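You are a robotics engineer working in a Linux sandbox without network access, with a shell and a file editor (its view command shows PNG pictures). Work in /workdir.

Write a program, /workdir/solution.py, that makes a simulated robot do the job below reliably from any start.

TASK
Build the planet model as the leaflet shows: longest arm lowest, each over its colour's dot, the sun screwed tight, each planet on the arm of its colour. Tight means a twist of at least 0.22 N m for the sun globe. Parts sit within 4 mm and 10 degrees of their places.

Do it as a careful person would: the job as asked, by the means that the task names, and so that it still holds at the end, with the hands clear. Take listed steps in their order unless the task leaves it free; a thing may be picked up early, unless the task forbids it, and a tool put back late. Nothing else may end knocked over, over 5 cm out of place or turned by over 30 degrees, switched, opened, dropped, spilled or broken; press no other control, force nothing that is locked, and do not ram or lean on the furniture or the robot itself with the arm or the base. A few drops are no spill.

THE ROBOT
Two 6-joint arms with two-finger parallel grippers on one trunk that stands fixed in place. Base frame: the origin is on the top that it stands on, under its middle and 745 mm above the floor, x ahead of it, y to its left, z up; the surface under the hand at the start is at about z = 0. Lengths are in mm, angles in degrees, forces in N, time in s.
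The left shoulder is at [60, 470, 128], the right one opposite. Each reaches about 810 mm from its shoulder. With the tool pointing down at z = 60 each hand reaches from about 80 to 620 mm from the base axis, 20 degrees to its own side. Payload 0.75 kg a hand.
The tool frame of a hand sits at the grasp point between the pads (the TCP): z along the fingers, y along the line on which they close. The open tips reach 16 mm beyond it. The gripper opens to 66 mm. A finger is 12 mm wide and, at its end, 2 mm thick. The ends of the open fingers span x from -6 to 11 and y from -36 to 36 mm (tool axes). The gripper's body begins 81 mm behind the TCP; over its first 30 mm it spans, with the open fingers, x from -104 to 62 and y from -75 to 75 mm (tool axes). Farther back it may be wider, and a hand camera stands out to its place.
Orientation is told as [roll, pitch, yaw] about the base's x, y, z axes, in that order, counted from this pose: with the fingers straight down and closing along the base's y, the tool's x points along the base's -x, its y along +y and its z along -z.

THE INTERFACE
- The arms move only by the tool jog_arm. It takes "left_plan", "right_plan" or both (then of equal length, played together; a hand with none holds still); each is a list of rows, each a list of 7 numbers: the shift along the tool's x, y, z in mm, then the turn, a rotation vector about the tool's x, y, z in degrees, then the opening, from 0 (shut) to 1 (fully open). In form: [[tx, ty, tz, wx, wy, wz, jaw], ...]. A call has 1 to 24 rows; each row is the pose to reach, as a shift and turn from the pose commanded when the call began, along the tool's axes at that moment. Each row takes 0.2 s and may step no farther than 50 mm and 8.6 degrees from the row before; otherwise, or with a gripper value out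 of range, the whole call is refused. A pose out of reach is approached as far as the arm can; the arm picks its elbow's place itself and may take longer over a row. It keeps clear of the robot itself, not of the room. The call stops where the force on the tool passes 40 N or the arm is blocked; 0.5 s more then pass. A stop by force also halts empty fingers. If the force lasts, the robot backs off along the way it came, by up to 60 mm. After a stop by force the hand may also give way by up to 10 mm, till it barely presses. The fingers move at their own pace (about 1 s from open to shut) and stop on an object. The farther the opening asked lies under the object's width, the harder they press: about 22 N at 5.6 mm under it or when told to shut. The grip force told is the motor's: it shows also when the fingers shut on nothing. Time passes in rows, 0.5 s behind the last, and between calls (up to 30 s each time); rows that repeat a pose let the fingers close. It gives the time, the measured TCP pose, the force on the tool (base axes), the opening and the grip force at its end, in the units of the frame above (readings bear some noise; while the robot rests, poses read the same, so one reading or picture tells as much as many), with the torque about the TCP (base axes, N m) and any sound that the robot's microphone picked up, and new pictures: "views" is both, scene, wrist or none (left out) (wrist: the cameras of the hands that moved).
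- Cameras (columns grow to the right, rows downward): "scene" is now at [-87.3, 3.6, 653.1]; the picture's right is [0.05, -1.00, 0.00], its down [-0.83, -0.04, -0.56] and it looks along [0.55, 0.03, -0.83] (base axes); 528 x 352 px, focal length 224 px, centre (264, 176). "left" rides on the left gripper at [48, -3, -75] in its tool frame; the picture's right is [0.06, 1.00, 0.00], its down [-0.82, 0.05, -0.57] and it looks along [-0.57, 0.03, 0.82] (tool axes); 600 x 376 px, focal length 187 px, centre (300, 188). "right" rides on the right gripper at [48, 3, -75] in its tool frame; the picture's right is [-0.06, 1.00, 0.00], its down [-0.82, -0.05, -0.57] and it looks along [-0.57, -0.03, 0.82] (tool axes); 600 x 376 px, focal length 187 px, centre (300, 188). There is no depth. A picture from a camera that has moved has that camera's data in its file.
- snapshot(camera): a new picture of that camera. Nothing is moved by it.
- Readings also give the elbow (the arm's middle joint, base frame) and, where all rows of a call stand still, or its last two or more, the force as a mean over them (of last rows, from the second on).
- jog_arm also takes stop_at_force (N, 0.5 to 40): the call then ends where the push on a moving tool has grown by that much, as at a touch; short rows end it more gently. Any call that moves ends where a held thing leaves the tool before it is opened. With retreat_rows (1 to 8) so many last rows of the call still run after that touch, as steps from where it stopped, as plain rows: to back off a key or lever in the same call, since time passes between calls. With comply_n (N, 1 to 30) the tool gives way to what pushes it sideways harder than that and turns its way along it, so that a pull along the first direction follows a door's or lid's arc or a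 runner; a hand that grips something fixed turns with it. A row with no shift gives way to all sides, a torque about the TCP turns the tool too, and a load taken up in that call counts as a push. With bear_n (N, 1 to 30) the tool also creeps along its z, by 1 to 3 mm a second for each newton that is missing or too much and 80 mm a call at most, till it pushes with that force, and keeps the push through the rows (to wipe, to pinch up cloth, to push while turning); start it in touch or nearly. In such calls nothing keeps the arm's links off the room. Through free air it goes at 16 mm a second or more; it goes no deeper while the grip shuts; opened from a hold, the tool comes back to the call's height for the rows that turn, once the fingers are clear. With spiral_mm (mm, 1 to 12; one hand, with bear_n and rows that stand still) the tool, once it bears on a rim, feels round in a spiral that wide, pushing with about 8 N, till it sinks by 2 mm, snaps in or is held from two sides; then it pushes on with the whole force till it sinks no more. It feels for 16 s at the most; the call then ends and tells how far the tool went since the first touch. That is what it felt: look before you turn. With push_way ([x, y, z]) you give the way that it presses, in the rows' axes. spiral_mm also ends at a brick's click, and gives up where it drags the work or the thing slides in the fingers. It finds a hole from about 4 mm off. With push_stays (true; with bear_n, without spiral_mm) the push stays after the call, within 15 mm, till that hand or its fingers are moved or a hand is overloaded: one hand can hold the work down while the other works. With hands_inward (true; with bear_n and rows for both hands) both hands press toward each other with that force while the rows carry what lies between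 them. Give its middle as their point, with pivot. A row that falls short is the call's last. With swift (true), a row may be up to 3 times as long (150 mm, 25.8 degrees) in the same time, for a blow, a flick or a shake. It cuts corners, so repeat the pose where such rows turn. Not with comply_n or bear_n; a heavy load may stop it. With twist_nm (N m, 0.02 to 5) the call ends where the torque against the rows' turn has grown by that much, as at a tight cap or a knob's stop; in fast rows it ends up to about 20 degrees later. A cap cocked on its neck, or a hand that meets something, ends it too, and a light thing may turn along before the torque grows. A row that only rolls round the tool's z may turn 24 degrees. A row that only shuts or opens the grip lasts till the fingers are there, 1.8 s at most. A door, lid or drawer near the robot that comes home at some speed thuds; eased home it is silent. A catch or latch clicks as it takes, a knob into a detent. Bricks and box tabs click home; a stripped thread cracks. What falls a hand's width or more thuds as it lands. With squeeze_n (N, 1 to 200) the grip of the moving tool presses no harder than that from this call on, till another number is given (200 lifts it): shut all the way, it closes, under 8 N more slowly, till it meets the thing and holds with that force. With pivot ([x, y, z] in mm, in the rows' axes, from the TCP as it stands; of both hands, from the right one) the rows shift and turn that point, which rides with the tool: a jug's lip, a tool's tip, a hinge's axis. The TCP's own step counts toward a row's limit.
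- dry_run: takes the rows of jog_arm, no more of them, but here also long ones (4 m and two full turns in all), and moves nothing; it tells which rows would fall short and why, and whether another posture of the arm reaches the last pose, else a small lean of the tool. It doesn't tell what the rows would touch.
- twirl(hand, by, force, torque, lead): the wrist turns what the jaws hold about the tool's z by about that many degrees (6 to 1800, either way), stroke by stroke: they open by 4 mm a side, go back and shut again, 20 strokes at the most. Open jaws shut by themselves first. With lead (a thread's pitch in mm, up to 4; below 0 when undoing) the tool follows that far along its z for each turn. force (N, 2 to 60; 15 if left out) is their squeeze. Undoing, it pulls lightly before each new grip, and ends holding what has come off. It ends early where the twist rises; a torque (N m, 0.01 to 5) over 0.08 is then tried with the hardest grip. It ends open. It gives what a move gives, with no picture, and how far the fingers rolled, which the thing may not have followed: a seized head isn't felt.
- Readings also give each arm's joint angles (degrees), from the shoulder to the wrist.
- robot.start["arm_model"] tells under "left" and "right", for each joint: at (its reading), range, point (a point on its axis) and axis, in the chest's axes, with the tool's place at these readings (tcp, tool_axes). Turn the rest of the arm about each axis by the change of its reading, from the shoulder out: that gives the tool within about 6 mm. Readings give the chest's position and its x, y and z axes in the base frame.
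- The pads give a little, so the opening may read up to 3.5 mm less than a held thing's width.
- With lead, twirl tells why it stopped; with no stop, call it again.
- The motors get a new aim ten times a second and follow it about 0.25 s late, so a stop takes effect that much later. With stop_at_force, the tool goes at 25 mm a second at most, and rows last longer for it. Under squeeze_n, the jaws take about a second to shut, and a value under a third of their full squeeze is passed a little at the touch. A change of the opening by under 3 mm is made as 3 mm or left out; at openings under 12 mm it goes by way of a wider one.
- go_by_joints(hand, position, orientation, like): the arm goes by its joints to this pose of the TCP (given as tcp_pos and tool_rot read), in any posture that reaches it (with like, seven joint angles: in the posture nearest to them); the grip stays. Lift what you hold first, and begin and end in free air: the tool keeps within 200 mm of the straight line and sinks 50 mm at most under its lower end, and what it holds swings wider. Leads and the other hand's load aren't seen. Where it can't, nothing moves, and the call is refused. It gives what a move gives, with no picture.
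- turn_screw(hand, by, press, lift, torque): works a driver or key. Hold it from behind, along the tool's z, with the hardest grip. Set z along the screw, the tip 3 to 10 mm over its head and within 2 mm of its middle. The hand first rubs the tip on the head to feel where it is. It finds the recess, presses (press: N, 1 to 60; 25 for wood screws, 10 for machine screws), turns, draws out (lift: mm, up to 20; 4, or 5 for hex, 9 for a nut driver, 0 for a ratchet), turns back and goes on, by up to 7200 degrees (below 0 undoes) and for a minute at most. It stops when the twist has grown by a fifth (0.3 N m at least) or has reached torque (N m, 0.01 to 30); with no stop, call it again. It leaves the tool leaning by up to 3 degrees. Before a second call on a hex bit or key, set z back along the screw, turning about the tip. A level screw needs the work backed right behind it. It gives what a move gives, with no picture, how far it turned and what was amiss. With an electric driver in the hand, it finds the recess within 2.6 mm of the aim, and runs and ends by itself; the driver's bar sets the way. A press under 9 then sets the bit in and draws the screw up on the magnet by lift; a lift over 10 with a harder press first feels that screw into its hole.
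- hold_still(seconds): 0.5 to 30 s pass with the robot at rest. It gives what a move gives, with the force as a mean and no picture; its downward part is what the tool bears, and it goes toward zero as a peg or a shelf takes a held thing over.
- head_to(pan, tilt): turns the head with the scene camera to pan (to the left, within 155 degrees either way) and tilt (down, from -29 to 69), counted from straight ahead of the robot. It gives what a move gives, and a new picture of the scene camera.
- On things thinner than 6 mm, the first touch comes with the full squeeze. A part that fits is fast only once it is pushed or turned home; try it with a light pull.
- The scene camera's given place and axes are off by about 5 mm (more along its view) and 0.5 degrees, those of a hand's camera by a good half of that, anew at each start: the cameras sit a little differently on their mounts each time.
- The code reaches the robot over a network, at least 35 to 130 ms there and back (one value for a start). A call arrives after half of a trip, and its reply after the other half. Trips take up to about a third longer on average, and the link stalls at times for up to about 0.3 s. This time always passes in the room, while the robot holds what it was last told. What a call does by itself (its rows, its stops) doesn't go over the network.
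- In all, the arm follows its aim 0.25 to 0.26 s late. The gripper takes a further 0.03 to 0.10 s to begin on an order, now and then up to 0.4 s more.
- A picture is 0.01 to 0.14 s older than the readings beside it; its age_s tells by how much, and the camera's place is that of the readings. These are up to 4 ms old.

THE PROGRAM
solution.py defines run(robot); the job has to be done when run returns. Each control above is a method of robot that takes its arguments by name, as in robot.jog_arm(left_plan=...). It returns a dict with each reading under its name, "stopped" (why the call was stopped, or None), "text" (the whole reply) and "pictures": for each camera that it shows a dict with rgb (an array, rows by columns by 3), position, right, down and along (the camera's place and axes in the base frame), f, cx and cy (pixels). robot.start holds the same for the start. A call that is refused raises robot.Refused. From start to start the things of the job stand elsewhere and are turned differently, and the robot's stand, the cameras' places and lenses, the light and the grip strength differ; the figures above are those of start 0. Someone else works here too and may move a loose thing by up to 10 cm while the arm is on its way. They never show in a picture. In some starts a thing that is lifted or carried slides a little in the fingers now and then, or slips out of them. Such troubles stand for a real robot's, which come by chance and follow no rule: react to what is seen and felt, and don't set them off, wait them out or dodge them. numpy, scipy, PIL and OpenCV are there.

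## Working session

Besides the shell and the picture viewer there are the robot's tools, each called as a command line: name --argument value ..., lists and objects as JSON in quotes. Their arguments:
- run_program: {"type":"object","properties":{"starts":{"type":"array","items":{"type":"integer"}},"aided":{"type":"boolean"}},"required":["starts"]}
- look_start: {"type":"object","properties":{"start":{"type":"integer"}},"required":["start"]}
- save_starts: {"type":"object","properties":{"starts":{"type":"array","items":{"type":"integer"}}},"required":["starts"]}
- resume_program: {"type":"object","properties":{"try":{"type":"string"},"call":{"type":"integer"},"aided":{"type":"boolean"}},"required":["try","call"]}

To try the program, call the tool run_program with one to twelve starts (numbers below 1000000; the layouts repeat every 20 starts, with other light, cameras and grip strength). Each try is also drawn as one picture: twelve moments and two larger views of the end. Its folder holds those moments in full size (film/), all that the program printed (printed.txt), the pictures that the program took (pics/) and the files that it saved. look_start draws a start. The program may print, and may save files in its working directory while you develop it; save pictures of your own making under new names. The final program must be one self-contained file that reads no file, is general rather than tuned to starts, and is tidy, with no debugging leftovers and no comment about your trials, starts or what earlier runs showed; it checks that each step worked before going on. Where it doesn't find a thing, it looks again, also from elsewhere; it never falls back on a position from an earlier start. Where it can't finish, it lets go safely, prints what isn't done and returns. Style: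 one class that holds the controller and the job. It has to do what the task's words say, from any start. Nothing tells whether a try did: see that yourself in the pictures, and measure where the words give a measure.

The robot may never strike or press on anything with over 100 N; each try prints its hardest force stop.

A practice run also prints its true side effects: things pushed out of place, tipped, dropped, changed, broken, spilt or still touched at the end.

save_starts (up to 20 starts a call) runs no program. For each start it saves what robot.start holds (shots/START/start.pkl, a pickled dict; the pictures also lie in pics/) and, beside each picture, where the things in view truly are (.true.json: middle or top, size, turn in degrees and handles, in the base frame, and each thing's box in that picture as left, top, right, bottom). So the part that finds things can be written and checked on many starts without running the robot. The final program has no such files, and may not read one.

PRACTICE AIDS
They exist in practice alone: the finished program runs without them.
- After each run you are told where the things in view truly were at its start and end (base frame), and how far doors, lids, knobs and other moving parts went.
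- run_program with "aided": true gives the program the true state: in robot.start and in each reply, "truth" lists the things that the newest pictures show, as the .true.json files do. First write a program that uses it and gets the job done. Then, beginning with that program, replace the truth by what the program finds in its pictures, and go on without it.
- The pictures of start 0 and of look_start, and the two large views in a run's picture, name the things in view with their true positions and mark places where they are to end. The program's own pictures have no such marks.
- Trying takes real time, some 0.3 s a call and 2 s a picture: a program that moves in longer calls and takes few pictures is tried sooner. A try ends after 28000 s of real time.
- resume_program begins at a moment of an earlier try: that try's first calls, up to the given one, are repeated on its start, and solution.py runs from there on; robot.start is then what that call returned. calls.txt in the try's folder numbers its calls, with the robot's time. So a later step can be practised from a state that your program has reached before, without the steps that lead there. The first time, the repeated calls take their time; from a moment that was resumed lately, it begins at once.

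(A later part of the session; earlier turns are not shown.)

View /workdir/tmp/m.png

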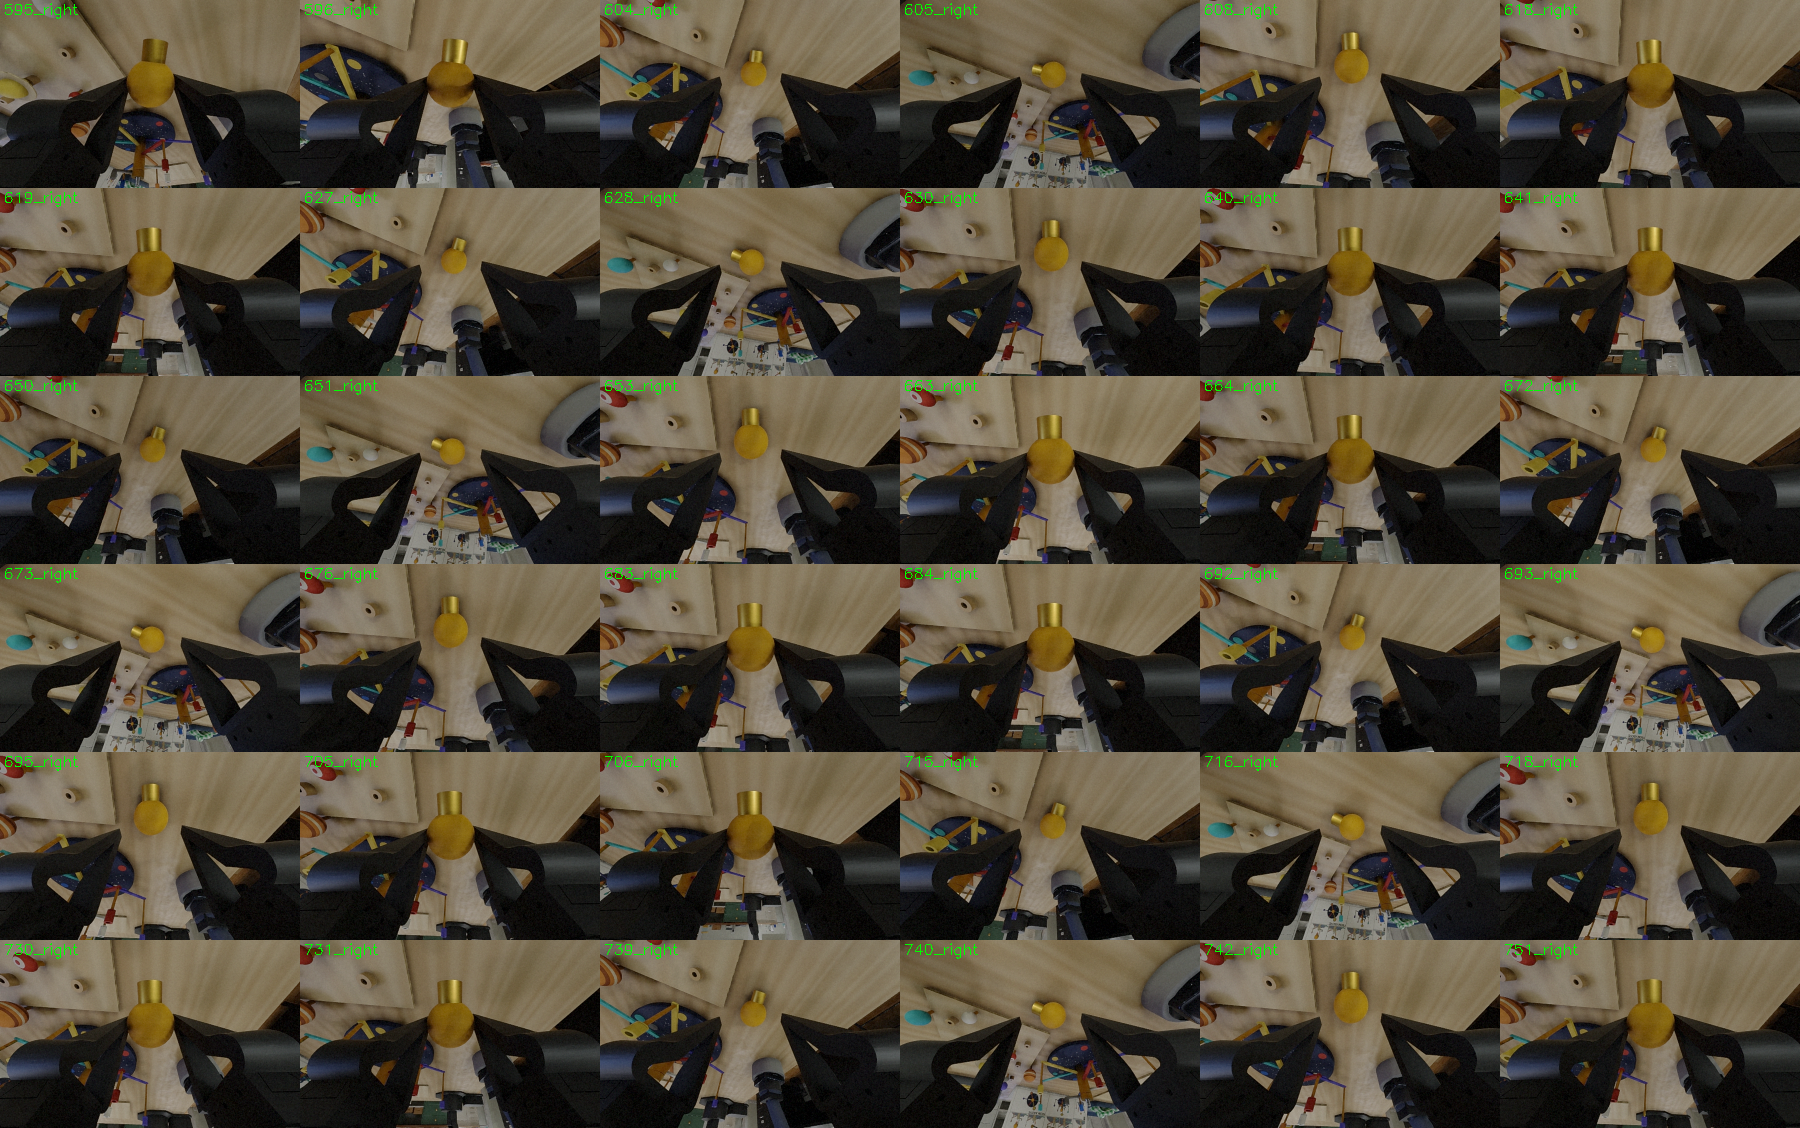

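```bash
cd /workdir && wc -l src/*.py && cat src/40_plan.py
```

```text
   279 src/00_head.py
   289 src/10_motion.py
   233 src/20_camera.py
   353 src/30_parts.py
   321 src/40_plan.py
   344 src/50_job.py
    68 src/60_mount.py
   170 src/70_globes.py
   167 src/80_main.py
  2224 total
    # ------------------------------------------------------------------ room to move

    def carries(self, part):
        return any(part == held for held, _ in self.held.values())

    def obstacles(self, *skipped):
        """The parts, the globes' holders and the robot's mast and shoulders as spheres (x, y, z, radius)."""
        poses = {**self.loose, **{part: self.base @ pose for part, pose in self.mounted.items()}, BASE: self.base}
        spheres = [placed(part, pose) for part, pose in poses.items() if not self.carries(part) and part not in skipped]
        holders = apply(self.boards["globe"], HOLDERS) if "globe" in self.boards else []
        spheres += [[x, y, z, 7.5] for x, y, _ in holders for z in (11, 16)]
        spheres += [[0, 0, z, np.interp(z, [50, 130, 200, 260], [48, 30, 30, 55])] for z in range(0, 600, 20)]
        spheres += [[x, y, z, 40] for x, y, _ in SHOULDER.values() for z in (40, 90)]
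        return np.vstack(spheres)

    def off_board(self, points):
        """How far points lie beside the nearest board; below 0 over it."""
        distance = np.full(points.shape[:-1], np.inf)
        for board in self.boards.values():
            beyond = abs(apply(inv(board), points)[..., :2]) - BOARD
            distance = np.minimum(distance, norm(np.maximum(beyond, 0), axis=-1) + np.minimum(beyond.max(-1), 0))
        return distance

    def floor(self, points, level):
        """Height of the ground: a given level, a board, the disc, the robot's foot plates or the leaning leaflet."""
        plates = np.hypot(points[:, 0] - SHOULDER["left"][0], abs(points[:, 1]) - SHOULDER["left"][1]) < 98
        disc = self.on_disc(points) & (not self.carries(BASE))
        steps = np.select([disc, plates, self.off_board(points) < 2.5], [DISC_TOP, 12.0, BOARD_TOP - 2], level)
        return np.maximum.reduce([np.full(len(points), level), steps, np.minimum(1.5 * (points[:, 0] - 526), 270)])

    @staticmethod
    def gripper_boxes(opening):
        boxes = GRIPPER.copy()
        boxes[:5, :, 1] += opening / 2
        return boxes

    def gripper_corners(self, tool, opening):
        """Corners of the fingers and of the gripper's body."""
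        half = self.gripper_boxes(opening)[:, list(np.ndindex(2, 2, 2)), [0, 1, 2]]
        corners = apply(tool, np.stack([half, half * [1, -1, 1]], 1))
        return corners[:5].reshape(-1, 3), corners[5:].reshape(-1, 3)

    def gripper_room(self, tool, opening, obstacles, ground=BOARD_TOP):
        """Smallest gap between the gripper and the room; the gripper's body is counted 5 mm larger than it is."""
        boxes, (fingers, body) = self.gripper_boxes(opening), self.gripper_corners(tool, opening)
        local = (obstacles[:, None, :3] - tool[:3, 3]) @ tool[:3, :3]
        local[..., 1] = abs(local[..., 1])
        gaps = norm(np.maximum(np.maximum(boxes[:, 0] - local, local - boxes[:, 1]), 0), axis=2) - obstacles[:, 3:]
        return min(gaps[:, :5].min(), gaps[:, 5:].min() - 5, (body[:, 2] - self.floor(body, BOARD_TOP + 5)).min() - 5,
                   (fingers[:, 2] - self.floor(fingers, ground)).min())

    @staticmethod
    def gap(spheres, obstacles):
        return (norm(spheres[:, None, :3] - obstacles[:, :3], axis=2) - spheres[:, 3:] - obstacles[:, 3]).min()

    def room(self, hand, tool, obstacles):
        """Smallest gap between a hand, with what it carries, and the room."""
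        room = self.gripper_room(tool, self.opening(hand), obstacles, HOLDER_TOP)
        if hand not in self.held:
            return room
        spheres = placed(self.held[hand][0], tool @ self.held[hand][1])
        body = np.array([[*SHOULDER[hand][:2], z, 75] for z in range(40, 400, 50)])
        heights = spheres[:, 2] - spheres[:, 3] - self.floor(spheres[:, :3], HOLDER_TOP)
        return min(room, self.gap(spheres, np.vstack([obstacles, body])), heights.min())

    def permitted(self, hand, tool, opening):
        """Whether a pose is in reach and, close to the robot's own body, whether the robot would go there."""
        angles = self.posture(hand, tool)
        if angles is None or min(norm(tool[:2, 3] - SHOULDER[hand][:2]), norm(tool[:2, 3])) > NEAR_BODY:
            return angles is not None
        start, end = self.exit_from(hand, self.command[hand], 250), self.exit_from(hand, angles, 190)
        low, high = self.dead_band(hand, angles) + [[-0.3], [0.3]]
        leads = [low, high, np.where(np.arange(6) == 1, low, high), np.where(np.arange(6) == 2, high, low)]
        way = start[1:] + list(np.linspace(start[-1], end[-1], 6)[1:]) + [end[1]] + [angles + lead for lead in leads]
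        origin = inv(self.forward(hand, self.command[hand]))
        plan, turn = [], np.zeros(3)
        for step in (origin @ self.forward(hand, each) for each in way):
            ways_round = np.array([rotvec(step), rotvec(step) - 360 * unit(rotvec(step))])
            turn = ways_round[norm(ways_round - turn, axis=1).argmin()]
            plan.append([*map(float, step[:3, 3]), *map(float, turn), opening / 66])
        short = re.search(r"fall short: row ([^(]*)", self.robot.dry_run(**{hand + "_plan": plan})["text"])
        return short is None or max(map(int, re.findall(r"\d+", short[1]))) < len(plan) - len(leads)

    @staticmethod
    def strain(hand, tool):
        """A cost for poses at which the arm is nearly straight, where it is least exact."""
        return 0.2 * max(0.0, norm(wrist_of(hand, tool)) - 530)

    @staticmethod
    def roll_of(hand, tool):
        """Roughly how far the wrist is rolled from its middle."""
        return abs(wrap(azimuth(-tool[:3, 0] + tool[:3, 2] * tool[2, 0]) - azimuth(tool[:3, 3] - SHOULDER[hand])))

    # ------------------------------------------------------------------ planning grips

    @staticmethod
    def ground_under(part, pose):
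        return DISC_TOP if part == BASE else float(np.clip(lowest(part, pose), -3, DISC_TOP))

    @staticmethod
    def in_holder(part, pose):
        return part[0] == "globe" and abs(pose[2, 3] - GLOBES[part[1]] - HOLDER_TOP) < 3.5 and tilt(pose) < 20

    def grips(self, part, pose):
        """Ways to take a part: (cost, tool pose, width of what is gripped, whether it can be mounted from there)."""
        if part == BASE:
            return self.base_grips(pose)
        return (self.arm_grips if part[0] == "arm" else self.globe_grips)(part[1], pose)

    def base_grips(self, pose):
        """The base is taken by the free part of its post or by the sun."""
        top = DISC_TOP + HUB_HEIGHT * sum(other[0] == "arm" for other in self.mounted)
        height, width = ((self.mounted[SUN][2, 3] - 9, 2 * GLOBES["sun"]) if SUN in self.mounted
                         else (max(top + 2.5, 70), 12 if top < 95 else 8))
        for way, lean in product(range(30, 360, 60), (0, -15, 15, 30, 45)):
            yield 0.1 * abs(lean), backed(pose @ frame(UP * height, tool_turn(way, lean)), 16), width, True

    @staticmethod
    def arm_grips(colour, pose):
        """An arm is mounted from a grip on its hub; by its cup it can only be laid down elsewhere."""
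        reach, height = ARMS[colour]
        for way, lean in product((-30, 30, -150, 150), (0, -10, 10, -20, 20)):
            tips = pose @ frame(UP * ((5.0 if colour == "purple" else 2.8) + abs(lean) / 12), tool_turn(way, lean))
            yield 0.3 * abs(lean) + 0.04 * abs(way), backed(tips, 16), HUB_FLATS, True
        for way, lean, inset in product(range(-150, 181, 30), range(-90, 91, 15), (11.5, 14)):
            tool = pose @ frame([reach, 0, height - 7], tool_turn(way, lean)) @ frame([-PAD_MIDDLE, 0, -inset])
            yield 0.05 * abs(lean) + 0.02 * abs(abs(way) - 90) + 3 * inset, tool, 2 * CUP_RADIUS, False

    def globe_grips(self, colour, pose):
        """A globe is taken across its middle; the ringed one, if there is room for it, by its ring's edge."""
        radius, start = GLOBES[colour], azimuth(pose[:3, 2]) if tilt(pose) > 1 else 0
        ring, beyond = RING_RADIUS * (colour == "yellow"), min(0.45 * radius + 1, 9)
        # close to a shoulder, the hand has room only if it points away from it and keeps to the globe's far side
        outward = min((pose[:2, 3] - shoulder[:2] for shoulder in SHOULDER.values()), key=norm)
        spare, ways = norm(outward) - SHOULDER_ROOM, start + np.arange(0, 360, 15)
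        ways = [*ways[45 * abs(heading(ways - azimuth(outward))[:, 1]) < spare]] + [azimuth(outward)] * int(spare < 45)
        reach = frame([np.clip(spare, -4, 0) - PAD_MIDDLE, 0, beyond - 16])
        # under the model's arms, it may have to lean sideways too
        sides = range(-36, 37, 12) if norm(pose[:2, 3] - self.base[:2, 3]) < 190 else [0]
        for way, lean, side in product(ways, range(-48, 49, 6), sides):
            tool = frame(pose[:3, 3], tool_turn(way, lean) @ rot([side, 0, 0])) @ reach
            axis, leaning = pose[:3, 2] @ tool[:3, :3], 10 * (1 + tool[2, 2])
            width, awkward = 2 * max(radius, ring * norm(axis[::2])), side != 0 or lean < -36
            if ring and abs(axis[1]) > 0.15:
                yield 50 - 25 * abs(axis[1]) + leaning + 50 * awkward, tool, width, False
            elif abs(axis[1]) < 0.75:
                direct = self.foot_shows(colour, axis, 2.0) and not awkward
                cost = 0.25 * abs(slant_of(axis) - 0.55 * least_slant(colour) - 16) if direct else leaning
                yield cost + 20 * abs(axis[1]) + 50 * awkward, tool, width, direct

    @staticmethod
    def foot_shows(colour, axis, margin=0.0):
        """Whether the hand's camera has a good view of a held globe's foot, for its axis in the tool's frame."""
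        least, most = least_slant(colour) - 4 + 2 * margin, (46 if colour == "sun" else 58) - 4 * margin
        return abs(axis[1]) < 0.35 - 0.04 * margin and least < slant_of(axis) < most

    def picks(self, hand, part, direct):
        """Grips that the hand can take now, the best first: (tool pose, width, opening).

        With `direct`, only those from which the part can be mounted.
        """
        pose = self.base if part == BASE else self.loose[part]
        obstacles, ground, options = self.obstacles(part), self.ground_under(part, pose), []
        own = placed(part, pose)
        for cost, tool, width, mountable in self.grips(part, pose):
            if (direct and not mountable) or tool[2, 2] > -0.6:
                continue
            cost += 0.02 * self.roll_of(hand, tool) + self.strain(hand, tool) + sum(
                12 for other, failed in self.failed_grips if other == part and norm(rotvec(inv(failed) @ tool)) < 25)
            openings = []
            for spare in (16, 10, 6):
                opening = min(width + spare, 66)
                if (self.gripper_room(tool, opening, own, -50) > -0.5
                        and self.gripper_room(tool, opening, obstacles, ground - 1) > 1.5):
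                    room = min(self.gripper_room(backed(tool, back), opening, obstacles, -50) for back in (0, 22, 45))
                    openings += [(cost + 0.4 * (16 - spare) + max(0, 10 - room), opening)] * int(room > 1.5)
                    if room > 10:
                        break
            if openings:
                options.append((*min(openings), tool, width))
        for _, opening, tool, width in sorted(options, key=lambda option: option[0]):
            way = [backed(tool, back) for back in (0, 22, 45)]
            if self.posture(hand, way[-1]) is not None and all(self.permitted(hand, each, opening) for each in way):
                yield tool, width, opening

    def seat_of(self, part):
        """Where a part belongs, in the base's frame."""
        kind, colour = part
        if kind == "arm":
            return frame(UP * (DISC_TOP + HUB_HEIGHT * list(ARMS).index(colour)), [0, 0, DOTS[colour][0]])
        if part == SUN:
            return frame(UP * (DISC_TOP + HUB_HEIGHT * len(ARMS) + NECK_LENGTH + GLOBES["sun"]))
        (reach, height), arm = ARMS[colour], ("arm", colour)
        return frame(apply(self.mounted.get(arm, self.seat_of(arm)), [reach, 0, height]) + UP * GLOBES[colour])

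    def in_seat(self, part, pose):
        """Whether a part at this pose is in its place; the sun may still stand high on its thread."""
        offset = inv(self.base @ self.seat_of(part)) @ pose
        turn = norm(rotvec(offset)) if part[0] == "arm" else tilt(offset)
        return norm(offset[:2, 3]) < 5 and -4 < offset[2, 3] < (12 if part == SUN else 4) and turn < 8

    def mounting(self, hand, part, grip, width):
        """The best pose of a part in its seat, for a part that is held like this; None if there is none."""
        seat, obstacles, options = self.base @ self.seat_of(part), self.obstacles(part), []
        rise = POST_TOP + 12 - seat[2, 3] if part[0] == "arm" else 32
        for yaw in [0] if part[0] == "arm" else range(0, 360, 10):
            pose = seat @ frame(turn=[0, 0, yaw])
            tool = pose @ inv(grip)
            room = min(self.gripper_room(way, min(width + 8, 66), obstacles, DISC_TOP)
                       for way in (tool, backed(tool, 25), raised(tool, rise)))
            if room > 3 or part[0] == "arm":
                cost = 0.04 * self.roll_of(hand, tool) + self.strain(hand, tool) + max(0, 15 - room)
                options.append((cost, pose, tool))
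        for _, pose, tool in sorted(options, key=lambda option: option[0]):
            if self.posture(hand, raised(tool, rise), 4.0) is not None and self.permitted(hand, tool, width):
                return pose
        return None

    def lays(self, part, grip, width, useful):
        """Ways to turn a held part for laying it down: (cost, its pose just above the origin).

        If the lay is to be useful, an arm must be upright enough to fall onto its underside.
        """
        options = []
        for lean in range(-55, 66, 5) if part[0] == "arm" else range(-35, 46, 5):
            pose = frame(turn=tool_turn(0, lean) @ grip[:3, :3])
            pose = raised(pose, 4 - lowest(part, pose))
            fingers, body = self.gripper_corners(pose @ inv(grip), min(width + 12, 66))
            topples = part[0] == "arm" and tilt(pose) > 42 - 0.15 * ARMS[part[1]][1]
            if fingers[:, 2].min() > 2 and body[:, 2].min() > BOARD_TOP + 10 and not (useful and topples):
                cost = 0.5 * min(tilt(pose), 45) if part[0] == "arm" else 0.1 * abs(tilt(pose) - 65)
                options.append((cost + 0.03 * abs(lean), pose))
        return [(cost, frame(turn=[0, 0, way]) @ pose)
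                for cost, pose in sorted(options, key=lambda option: option[0])[:14:2] for way in range(0, 360, 20)]

    def free_map(self, obstacles):
        """A function that tells how far points on the table are from other things and from the table's ends."""
        cells = np.moveaxis(np.mgrid[0:600:3, -660:660:3, 0:1], 0, -1)[:, :, 0].astype(float)
        table = (abs(cells[..., 0] - 290) < 230) & ((abs(cells[..., 1]) < 485) | (self.off_board(cells) < 0))
        free = np.uint8(table & ~self.on_disc(cells))
        for x, y, _, radius in obstacles:
            cv2.circle(free, (round((y + 660) / 3), round(x / 3)), round(radius / 3), 0, -1)
        distances = 3 * cv2.distanceTransform(free, cv2.DIST_L2, 5)
        return lambda at: ndimage.map_coordinates(distances, [at[..., 0] / 3, (at[..., 1] + 660) / 3], order=0)

    def resting(self, hand, part, grip, width, useful=True):
        """A free place to put down a part that is held like this, if `useful` where it can be taken well; or None."""
        obstacles, options = self.obstacles(part), []
        free = self.free_map(obstacles)
        spots = np.mgrid[90:490:16, -560:561:16, 0:1].reshape(3, -1).T.astype(float)
        handy = abs(norm(spots[:, :2] - SHOULDER[hand][:2], axis=1) - 340) < 135
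        spots = spots[handy & (abs(self.off_board(spots)) > 30) & (free(spots) > 25)]
        outward, blocks = spots - SHOULDER[hand] * [1, 1, 0], spots[:, :2] // 90 @ [100, 1]
        for cost, pose in self.lays(part, grip, width, useful):
            spheres = placed(part, pose)
            points = spots[:, None] + spheres[:, :3]
            gaps, astride = (free(points) - spheres[:, 3]).min(1), np.ptp(np.sign(self.off_board(points)), axis=1) > 0
            way = azimuth(pose[:3, 0 if part[0] == "arm" else 2])
            costs = (cost + 0.3 * np.maximum(0, 50 - gaps) + 6 * astride
                     + 0.05 * np.maximum(0, 270 - norm(outward, axis=1))
                     + 0.05 * np.maximum(0, abs(wrap(way - azimuth(outward.T))) - 50))
            order = np.array([index for index in np.argsort(costs) if gaps[index] > 10], int)
            for index in order[np.unique(blocks[order], return_index=True)[1]]:
                turn = tool_turn(azimuth(outward[index]), 0) if part[0] == "arm" else tool_turn(way, -33)
                laid = frame(spots[index]) @ pose
                retake = frame(spots[index] + UP * 20, turn)
                options.append((costs[index] + 0.03 * self.roll_of(hand, laid @ inv(grip)), laid, retake))
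        for _, pose, retake in sorted(options, key=lambda option: option[0]):
            tool = pose @ inv(grip)
            needed = [raised(tool, 45)] + [retake, backed(retake, 45)] * useful
            if (all(self.posture(hand, each) is not None for each in needed)
                    and self.gripper_room(tool, min(width + 12, 66), obstacles, 2) > 0
                    and (not useful or self.gripper_room(retake, 66, obstacles, -50) > 5)
                    and self.permitted(hand, tool, width)):
                return pose
        return None

    def plan_pick(self, hand, part, direct):
        """A grip from which the part can be mounted (direct) or at least be put down in a better way; or None."""
        tried = []
        for tool, width, opening in self.picks(hand, part, direct):
            grip = inv(tool) @ self.loose[part]
            likeness = grip[:3, :3] if part[0] == "arm" else grip[:3, 2]
            if any(abs(likeness - other).max() < 0.02 for other in tried):
                continue
            if (self.mounting if direct else self.resting)(hand, part, grip, width) is not None:
                return tool, width, opening
            tried.append(likeness)
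            if len(tried) > 12:
                break
        return None

    def overreach(self, base):
        """By how much each job that is left would exceed the hands' easy reach, with the base at this pose."""
        left, right = (norm(base[:2, 3] - shoulder[:2]) for shoulder in SHOULDER.values())
        arms_left = ("arm", "grey") not in self.mounted
        excess = [210 - base[0, 3], (left - 510) * arms_left, (right - 500) * (not self.tight)]
        for part in set(PLANETS) - set(self.mounted):
            angle, (reach, _) = azimuth(base[:3, 0]) + DOTS[part[1]][0], ARMS[part[1]]
            cup = base[:3, 3] + heading(angle) * reach
            wrists = cup + heading(angle + np.linspace(-1, 1, 11) * APPROACH.get(part[1], 150)) * 85 + UP * 335
            far, near = norm(wrists - SHOULDER["right"], axis=1) - 555, 170 - norm(wrists[:, :2], axis=1)
            excess.append(max(np.maximum(far, near).min(), 145 - norm(cup[:2])))
        return np.maximum(excess, 0)

    def good_stands(self):
        """Poses for the base at which the hands can work on it, the best first."""
        lying = {part: placed(part, pose) for part, pose in self.loose.items() if not self.carries(part)}
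        loose = np.vstack([*lying.values(), [0, 0, 0, 45]])
        globes = np.vstack([spheres for part, spheres in lying.items() if part[0] == "globe"] + [[0, 0, 0, 55]])
        arms = np.array([heading(DOTS[colour][0]) * ARMS[colour][0] * share for colour in ARMS for share in (0.7, 1)])
        options = []
        for x, y, turn in np.mgrid[200:301:10, -40:41:8, -170:181:10].reshape(3, -1).T:
            pose = frame([x, y, 0], [0, 0, azimuth(self.base[:3, 0]) + turn])
            nearest = (norm(loose[:, :2] - [x, y], axis=1) - loose[:, 3]).min()
            rim = min(nearest, self.off_board(pose[:3, 3]) + 4) - DISC_RADIUS
            beside = (norm(apply(pose, arms)[:, None, :2] - globes[:, :2], axis=2) - globes[:, 3]).min()
            cost = (1.5 * self.overreach(pose).sum() + 0.5 * max(0, 30 - rim) + 20 * max(0, 10 - rim)
                    + 0.4 * max(0, 70 - beside) + max(0, 25 - beside) + 0.01 * abs(turn) * (1 + 3 * len(self.mounted)))
            options.append((cost, pose))
        return [pose for _, pose in sorted(options, key=lambda option: option[0])[:80]]
```

```bash
cd /workdir && cat src/80_main.py && cat tmp/ed.py && cat tmp/sol_main.py | head -50; cat dev/build.py
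```

```text
    # ------------------------------------------------------------------ the job

    def get_ready(self):
        """Calibrates both hands so that they agree on the base's place, and finds everything on the table."""
        self.base = frame(TABLE_MIDDLE)
        self.take_command()
        for hand in SHOULDER:
            self.park(hand)
        self.find_base()
        surveys, places = {}, {}
        for hand in SHOULDER:
            surveys[hand] = self.survey(hand)
            self.calibrate(hand, self.find_fingertips(surveys[hand]))
            places[hand] = self.base[:2, 3].copy()
            self.park(hand)
        if norm(places["left"] - places["right"]) < 30:
            self.base[:2, 3] = (places["left"] + places["right"]) / 2
            for hand in SHOULDER:
                self.errors[hand][6:8] += self.base[:2, 3] - places[hand]
        for kind, hand in HANDS.items():
            views = surveys.pop(hand)
            self.take_stock(views, [part for part in PARTS if part[0] == kind])
            board = self.find_arm_board() if kind == "arm" else self.find_globe_board(views)
            if board is not None:
                self.boards[kind] = board
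        self.ready = True

    def fetch(self, part, make_room=True):
        """Looks closely at a loose part and takes it, with its usual hand if it can; else takes what is in its way."""
        place, spheres = self.loose[part][:3, 3], placed(part, self.loose[part])
        hands = [hand for hand in SHOULDER if norm(spheres[:, :2] - SHOULDER[hand][:2], axis=1).min() < 660]
        for seen, hand in enumerate(sorted(hands, key=lambda hand: hand != HANDS[part[0]])):
            self.grip(self.use(hand), 66)
            views = self.look_at(hand, np.minimum(place, [np.inf, np.inf, 60]), distance=175 + max(0, place[2] - 60))
            pose = self.locate(part, views, place) if views else None
            if pose is None and seen:
                break
            if pose is None:
                del self.loose[part]
                raise Trouble(f"{name_of(part)} isn't where it was")
            self.loose[part] = pose
            if norm(pose[:2, 3] - place[:2]) > 45:
                return None
            if self.in_seat(part, pose):
                return self.mark_mounted(part, pose)
            plan = self.plan_pick(hand, part, True) or self.plan_pick(hand, part, False)
            if plan:
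                return self.pick(hand, part, views, *plan)
        gaps = {other: self.gap(placed(other, pose), spheres) for other, pose in self.loose.items()}
        neighbours = sorted((other for other in gaps if other != part and gaps[other] < 50), key=gaps.get)
        if not (make_room and neighbours):
            raise Trouble(f"there is no way to take {name_of(part)}")
        return self.fetch(neighbours[self.failures % len(neighbours)], False)

    def well_held(self, hand):
        """Whether the held part can be mounted from its present grip."""
        (part, grip), width = self.held[hand], self.opening(hand)
        if part[0] == "arm":
            fit = norm(grip[:2, 3]) < 12 and grip[2, 2] < -0.85
        else:
            fit = self.foot_shows(part[1], grip[:3, 2]) and (part[1] != "yellow" or width > 2 * RING_RADIUS - 8)
        return fit and self.unseen < 2 and self.mounting(hand, part, grip, width) is not None

    def advance(self, part):
        """One step toward having a part mounted."""
        if not self.ready:
            return self.get_ready()
        hand, handy = next(iter(self.held), None), self.overreach(self.base).max() <= self.leeway
        if hand and (not self.carries(part) or (handy and not self.lost_base and not self.well_held(hand))):
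            return self.put_down(self.use(hand))
        if self.lost_base:
            return self.look_at_base(self.use(hand or self.nearest_hands(self.base[:3, 3])[0]))
        if part in self.mounted:
            return self.screw_sun(self.use(self.nearest_hands(self.base[:3, 3] - [0, 35, 0])[0]))
        if not handy:
            return self.move_base()
        if hand is None:
            wanted = next((other for other, pose in self.loose.items() if self.on_post(pose)), part)
            return self.fetch(wanted) if wanted in self.loose else self.search_for(wanted)
        return (self.mount_arm if part[0] == "arm" else self.mount_globe)(self.use(hand))

    def recover(self):
        """After a trouble: gets both hands into free air and finds out what they hold."""
        for hand in SHOULDER:
            if hand in self.held and self.held[hand][0] == BASE:
                self.leave_base(hand)
            if self.opening(hand) < 4:
                self.unhold(hand)
            if hand not in self.held and self.jaw[hand] == 0:
                self.grip(hand, self.opening(hand) + 10, squeeze_n=200)
            height = self.tool(hand)[2, 3]
            if height < 180:
                clear = self.above(hand, self.joints(hand), max(160 - height, 30))
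                self.glide(hand, self.true_pose(hand, clear), 8, rest=1)
            if hand in self.held:
                self.see_held(hand, self.look(hand))
        self.take_command()

    def done(self, part):
        return part in self.mounted and (part != SUN or self.tight)

    def attempt(self, step, *arguments):
        """Recovers from the last trouble, if there was one, and does a step; returns whether that went well."""
        try:
            if self.trouble:
                self.recover()
            self.trouble = None
            step(*arguments)
        except (Trouble, self.robot.Refused, np.linalg.LinAlgError) as trouble:
            self.trouble, self.failures = trouble, self.failures + 1
            self.note("TROUBLE", trouble)
        self.checkpoint(None)
        return self.trouble is None

    def install(self, part):
        """Works on a part until it is mounted, or gives up after too many troubles; returns whether it is done."""
        self.failures = 0
        for _ in range(30):
            if self.done(part) or self.failures > 10:
                break
            self.attempt(self.advance, part)
        if not self.done(part):
            print(f"Gave up on {name_of(part)}: {self.trouble or 'no grip serves to mount it'}")
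        return self.done(part)

    def review(self):
        """Looks the model over from three sides and takes globes that aren't in their places off the list."""
        if "right" not in self.held:
            self.grip("right", 66)
        if self.lost_base:
            self.look_at_base(self.use("right"))
        views = self.look_at(self.use("right"), self.base[:3, 3] + UP * HEX_TOP, (0, 50, -50), 25, 260)
        supports = {part: [] for part in self.mounted if part[0] == "globe"}
        for view in views:
            self.update_base(view)
            for part in supports:
                seat = self.base @ self.mounted[part]
                pose, support = self.fit([view], solids_of(part)[:-1], seat, [1, 1, 1, *FIXED], (4, 2, 1.5))
                supports[part].append(support * (norm(pose[:3, 3] - seat[:3, 3]) < 5))
        self.note("review", {part[1]: np.round(values, 2).tolist() for part, values in supports.items()})
        for part, values in supports.items():
            if len(values) > 1 and max(values) < 0.15:
                del self.mounted[part]
                self.tight &= part != SUN

    def stand_clear(self):
        """Lays down what a hand still holds and takes both hands away."""
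        for hand in list(self.held):
            self.put_down(hand)
        for hand in SHOULDER:
            self.park(hand)

    def build(self):
        """Does the whole job and tells what is left undone."""
        for _ in range(2):
            if not all(self.install(part) for part in PARTS if part not in PLANETS):
                break
            for part in PLANETS:
                self.install(part)
            if self.attempt(self.review) and all(map(self.done, PARTS)):
                break
        for _ in range(4):
            if self.attempt(self.stand_clear):
                break
        left = [name_of(part) for part in PARTS if not self.done(part)]
        print("Not done: " + ", ".join(left) if left else "The planet model is built.")
def sub(f,a,b,n=1):
    f=[x for x in __import__('glob').glob('/workdir/src/*.py') if x.split('/')[-1].startswith(str(f))][0]
    s=open(f).read(); assert s.count(a)>=1,(f,a); open(f,'w').write(s.replace(a,b,n))
def method(name,new):
    """replace a method (or delete with '')"""
    import glob,re
    for f in sorted(glob.glob('/workdir/src/*.py')):
        s=open(f).read(); m=re.search(r'(    @staticmethod\n)?    def %s\('%name,s)
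        if m:
            e=re.compile(r'\n(    @staticmethod|    def |    # ---)').search(s,m.end()); j=e.start()+1 if e else len(s)
            new=new.strip('\n'); open(f,'w').write(s[:m.start()]+(new+('\n\n' if e else '\n') if new else '')+s[j:]); return
    raise KeyError(name)
import sys; sys.path.insert(0,'/workdir/dev')
import devkit; ns,_=devkit.load(); globals().update(ns)
def run(robot):
    c=devkit.dev(PlanetModelBuilder)(robot)
    devkit.guarded(c,c.build)
"""assemble the self-contained solution from src/, without the logging"""
import glob,ast,re
code=''.join(open(f).read() for f in sorted(glob.glob('/workdir/src/*.py')))
drop=set()
for n in ast.walk(ast.parse(code)):
    if isinstance(n,ast.FunctionDef) and n.name in('note','checkpoint'): drop|=set(range(n.lineno-1,n.end_lineno+1))
    if isinstance(n,ast.Expr) and isinstance(n.value,ast.Call) and getattr(n.value.func,'attr','') in('note','checkpoint'): drop|=set(range(n.lineno,n.end_lineno+1))
code='\n'.join(l for i,l in enumerate(code.split('\n'),1) if i not in drop and not l.endswith('# log'))
code=re.sub(r'([^\n])\n(    # -----)',r'\1\n\n\2',code)
code=code.rstrip()+'\n\n\ndef run(robot):\n    PlanetModelBuilder(robot).build()\n'
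tree=ast.parse(code); open('/workdir/tmp/final.py','w').write(code)
# unused names
for f in ast.walk(tree):
    if isinstance(f,ast.FunctionDef):
        st={n.id for n in ast.walk(f) if isinstance(n,ast.Name) and isinstance(n.ctx,ast.Store)}|{a.arg for a in f.args.args}; ld={n.id for n in ast.walk(f) if isinstance(n,ast.Name) and isinstance(n.ctx,ast.Load)}
        if st-ld-{'_'}: print('unused in',f.name,st-ld-{'_'})
        if len(re.findall(r'\b'+f.name+r'\b',code))<2 and f.name!='__init__': print('unused def',f.name)
for n in set(re.findall(r'\b[A-Z][A-Z_]+\b',code)):
    if len(re.findall(r'\b'+n+r'\b',code))<2 and 'cv2.'+n not in code: print('unused const',n)
print(len(code.split('\n')),'lines; longest',max(map(len,code.split('\n'))),'over 130:',sum(len(l)>130 for l in code.split('\n')))
```

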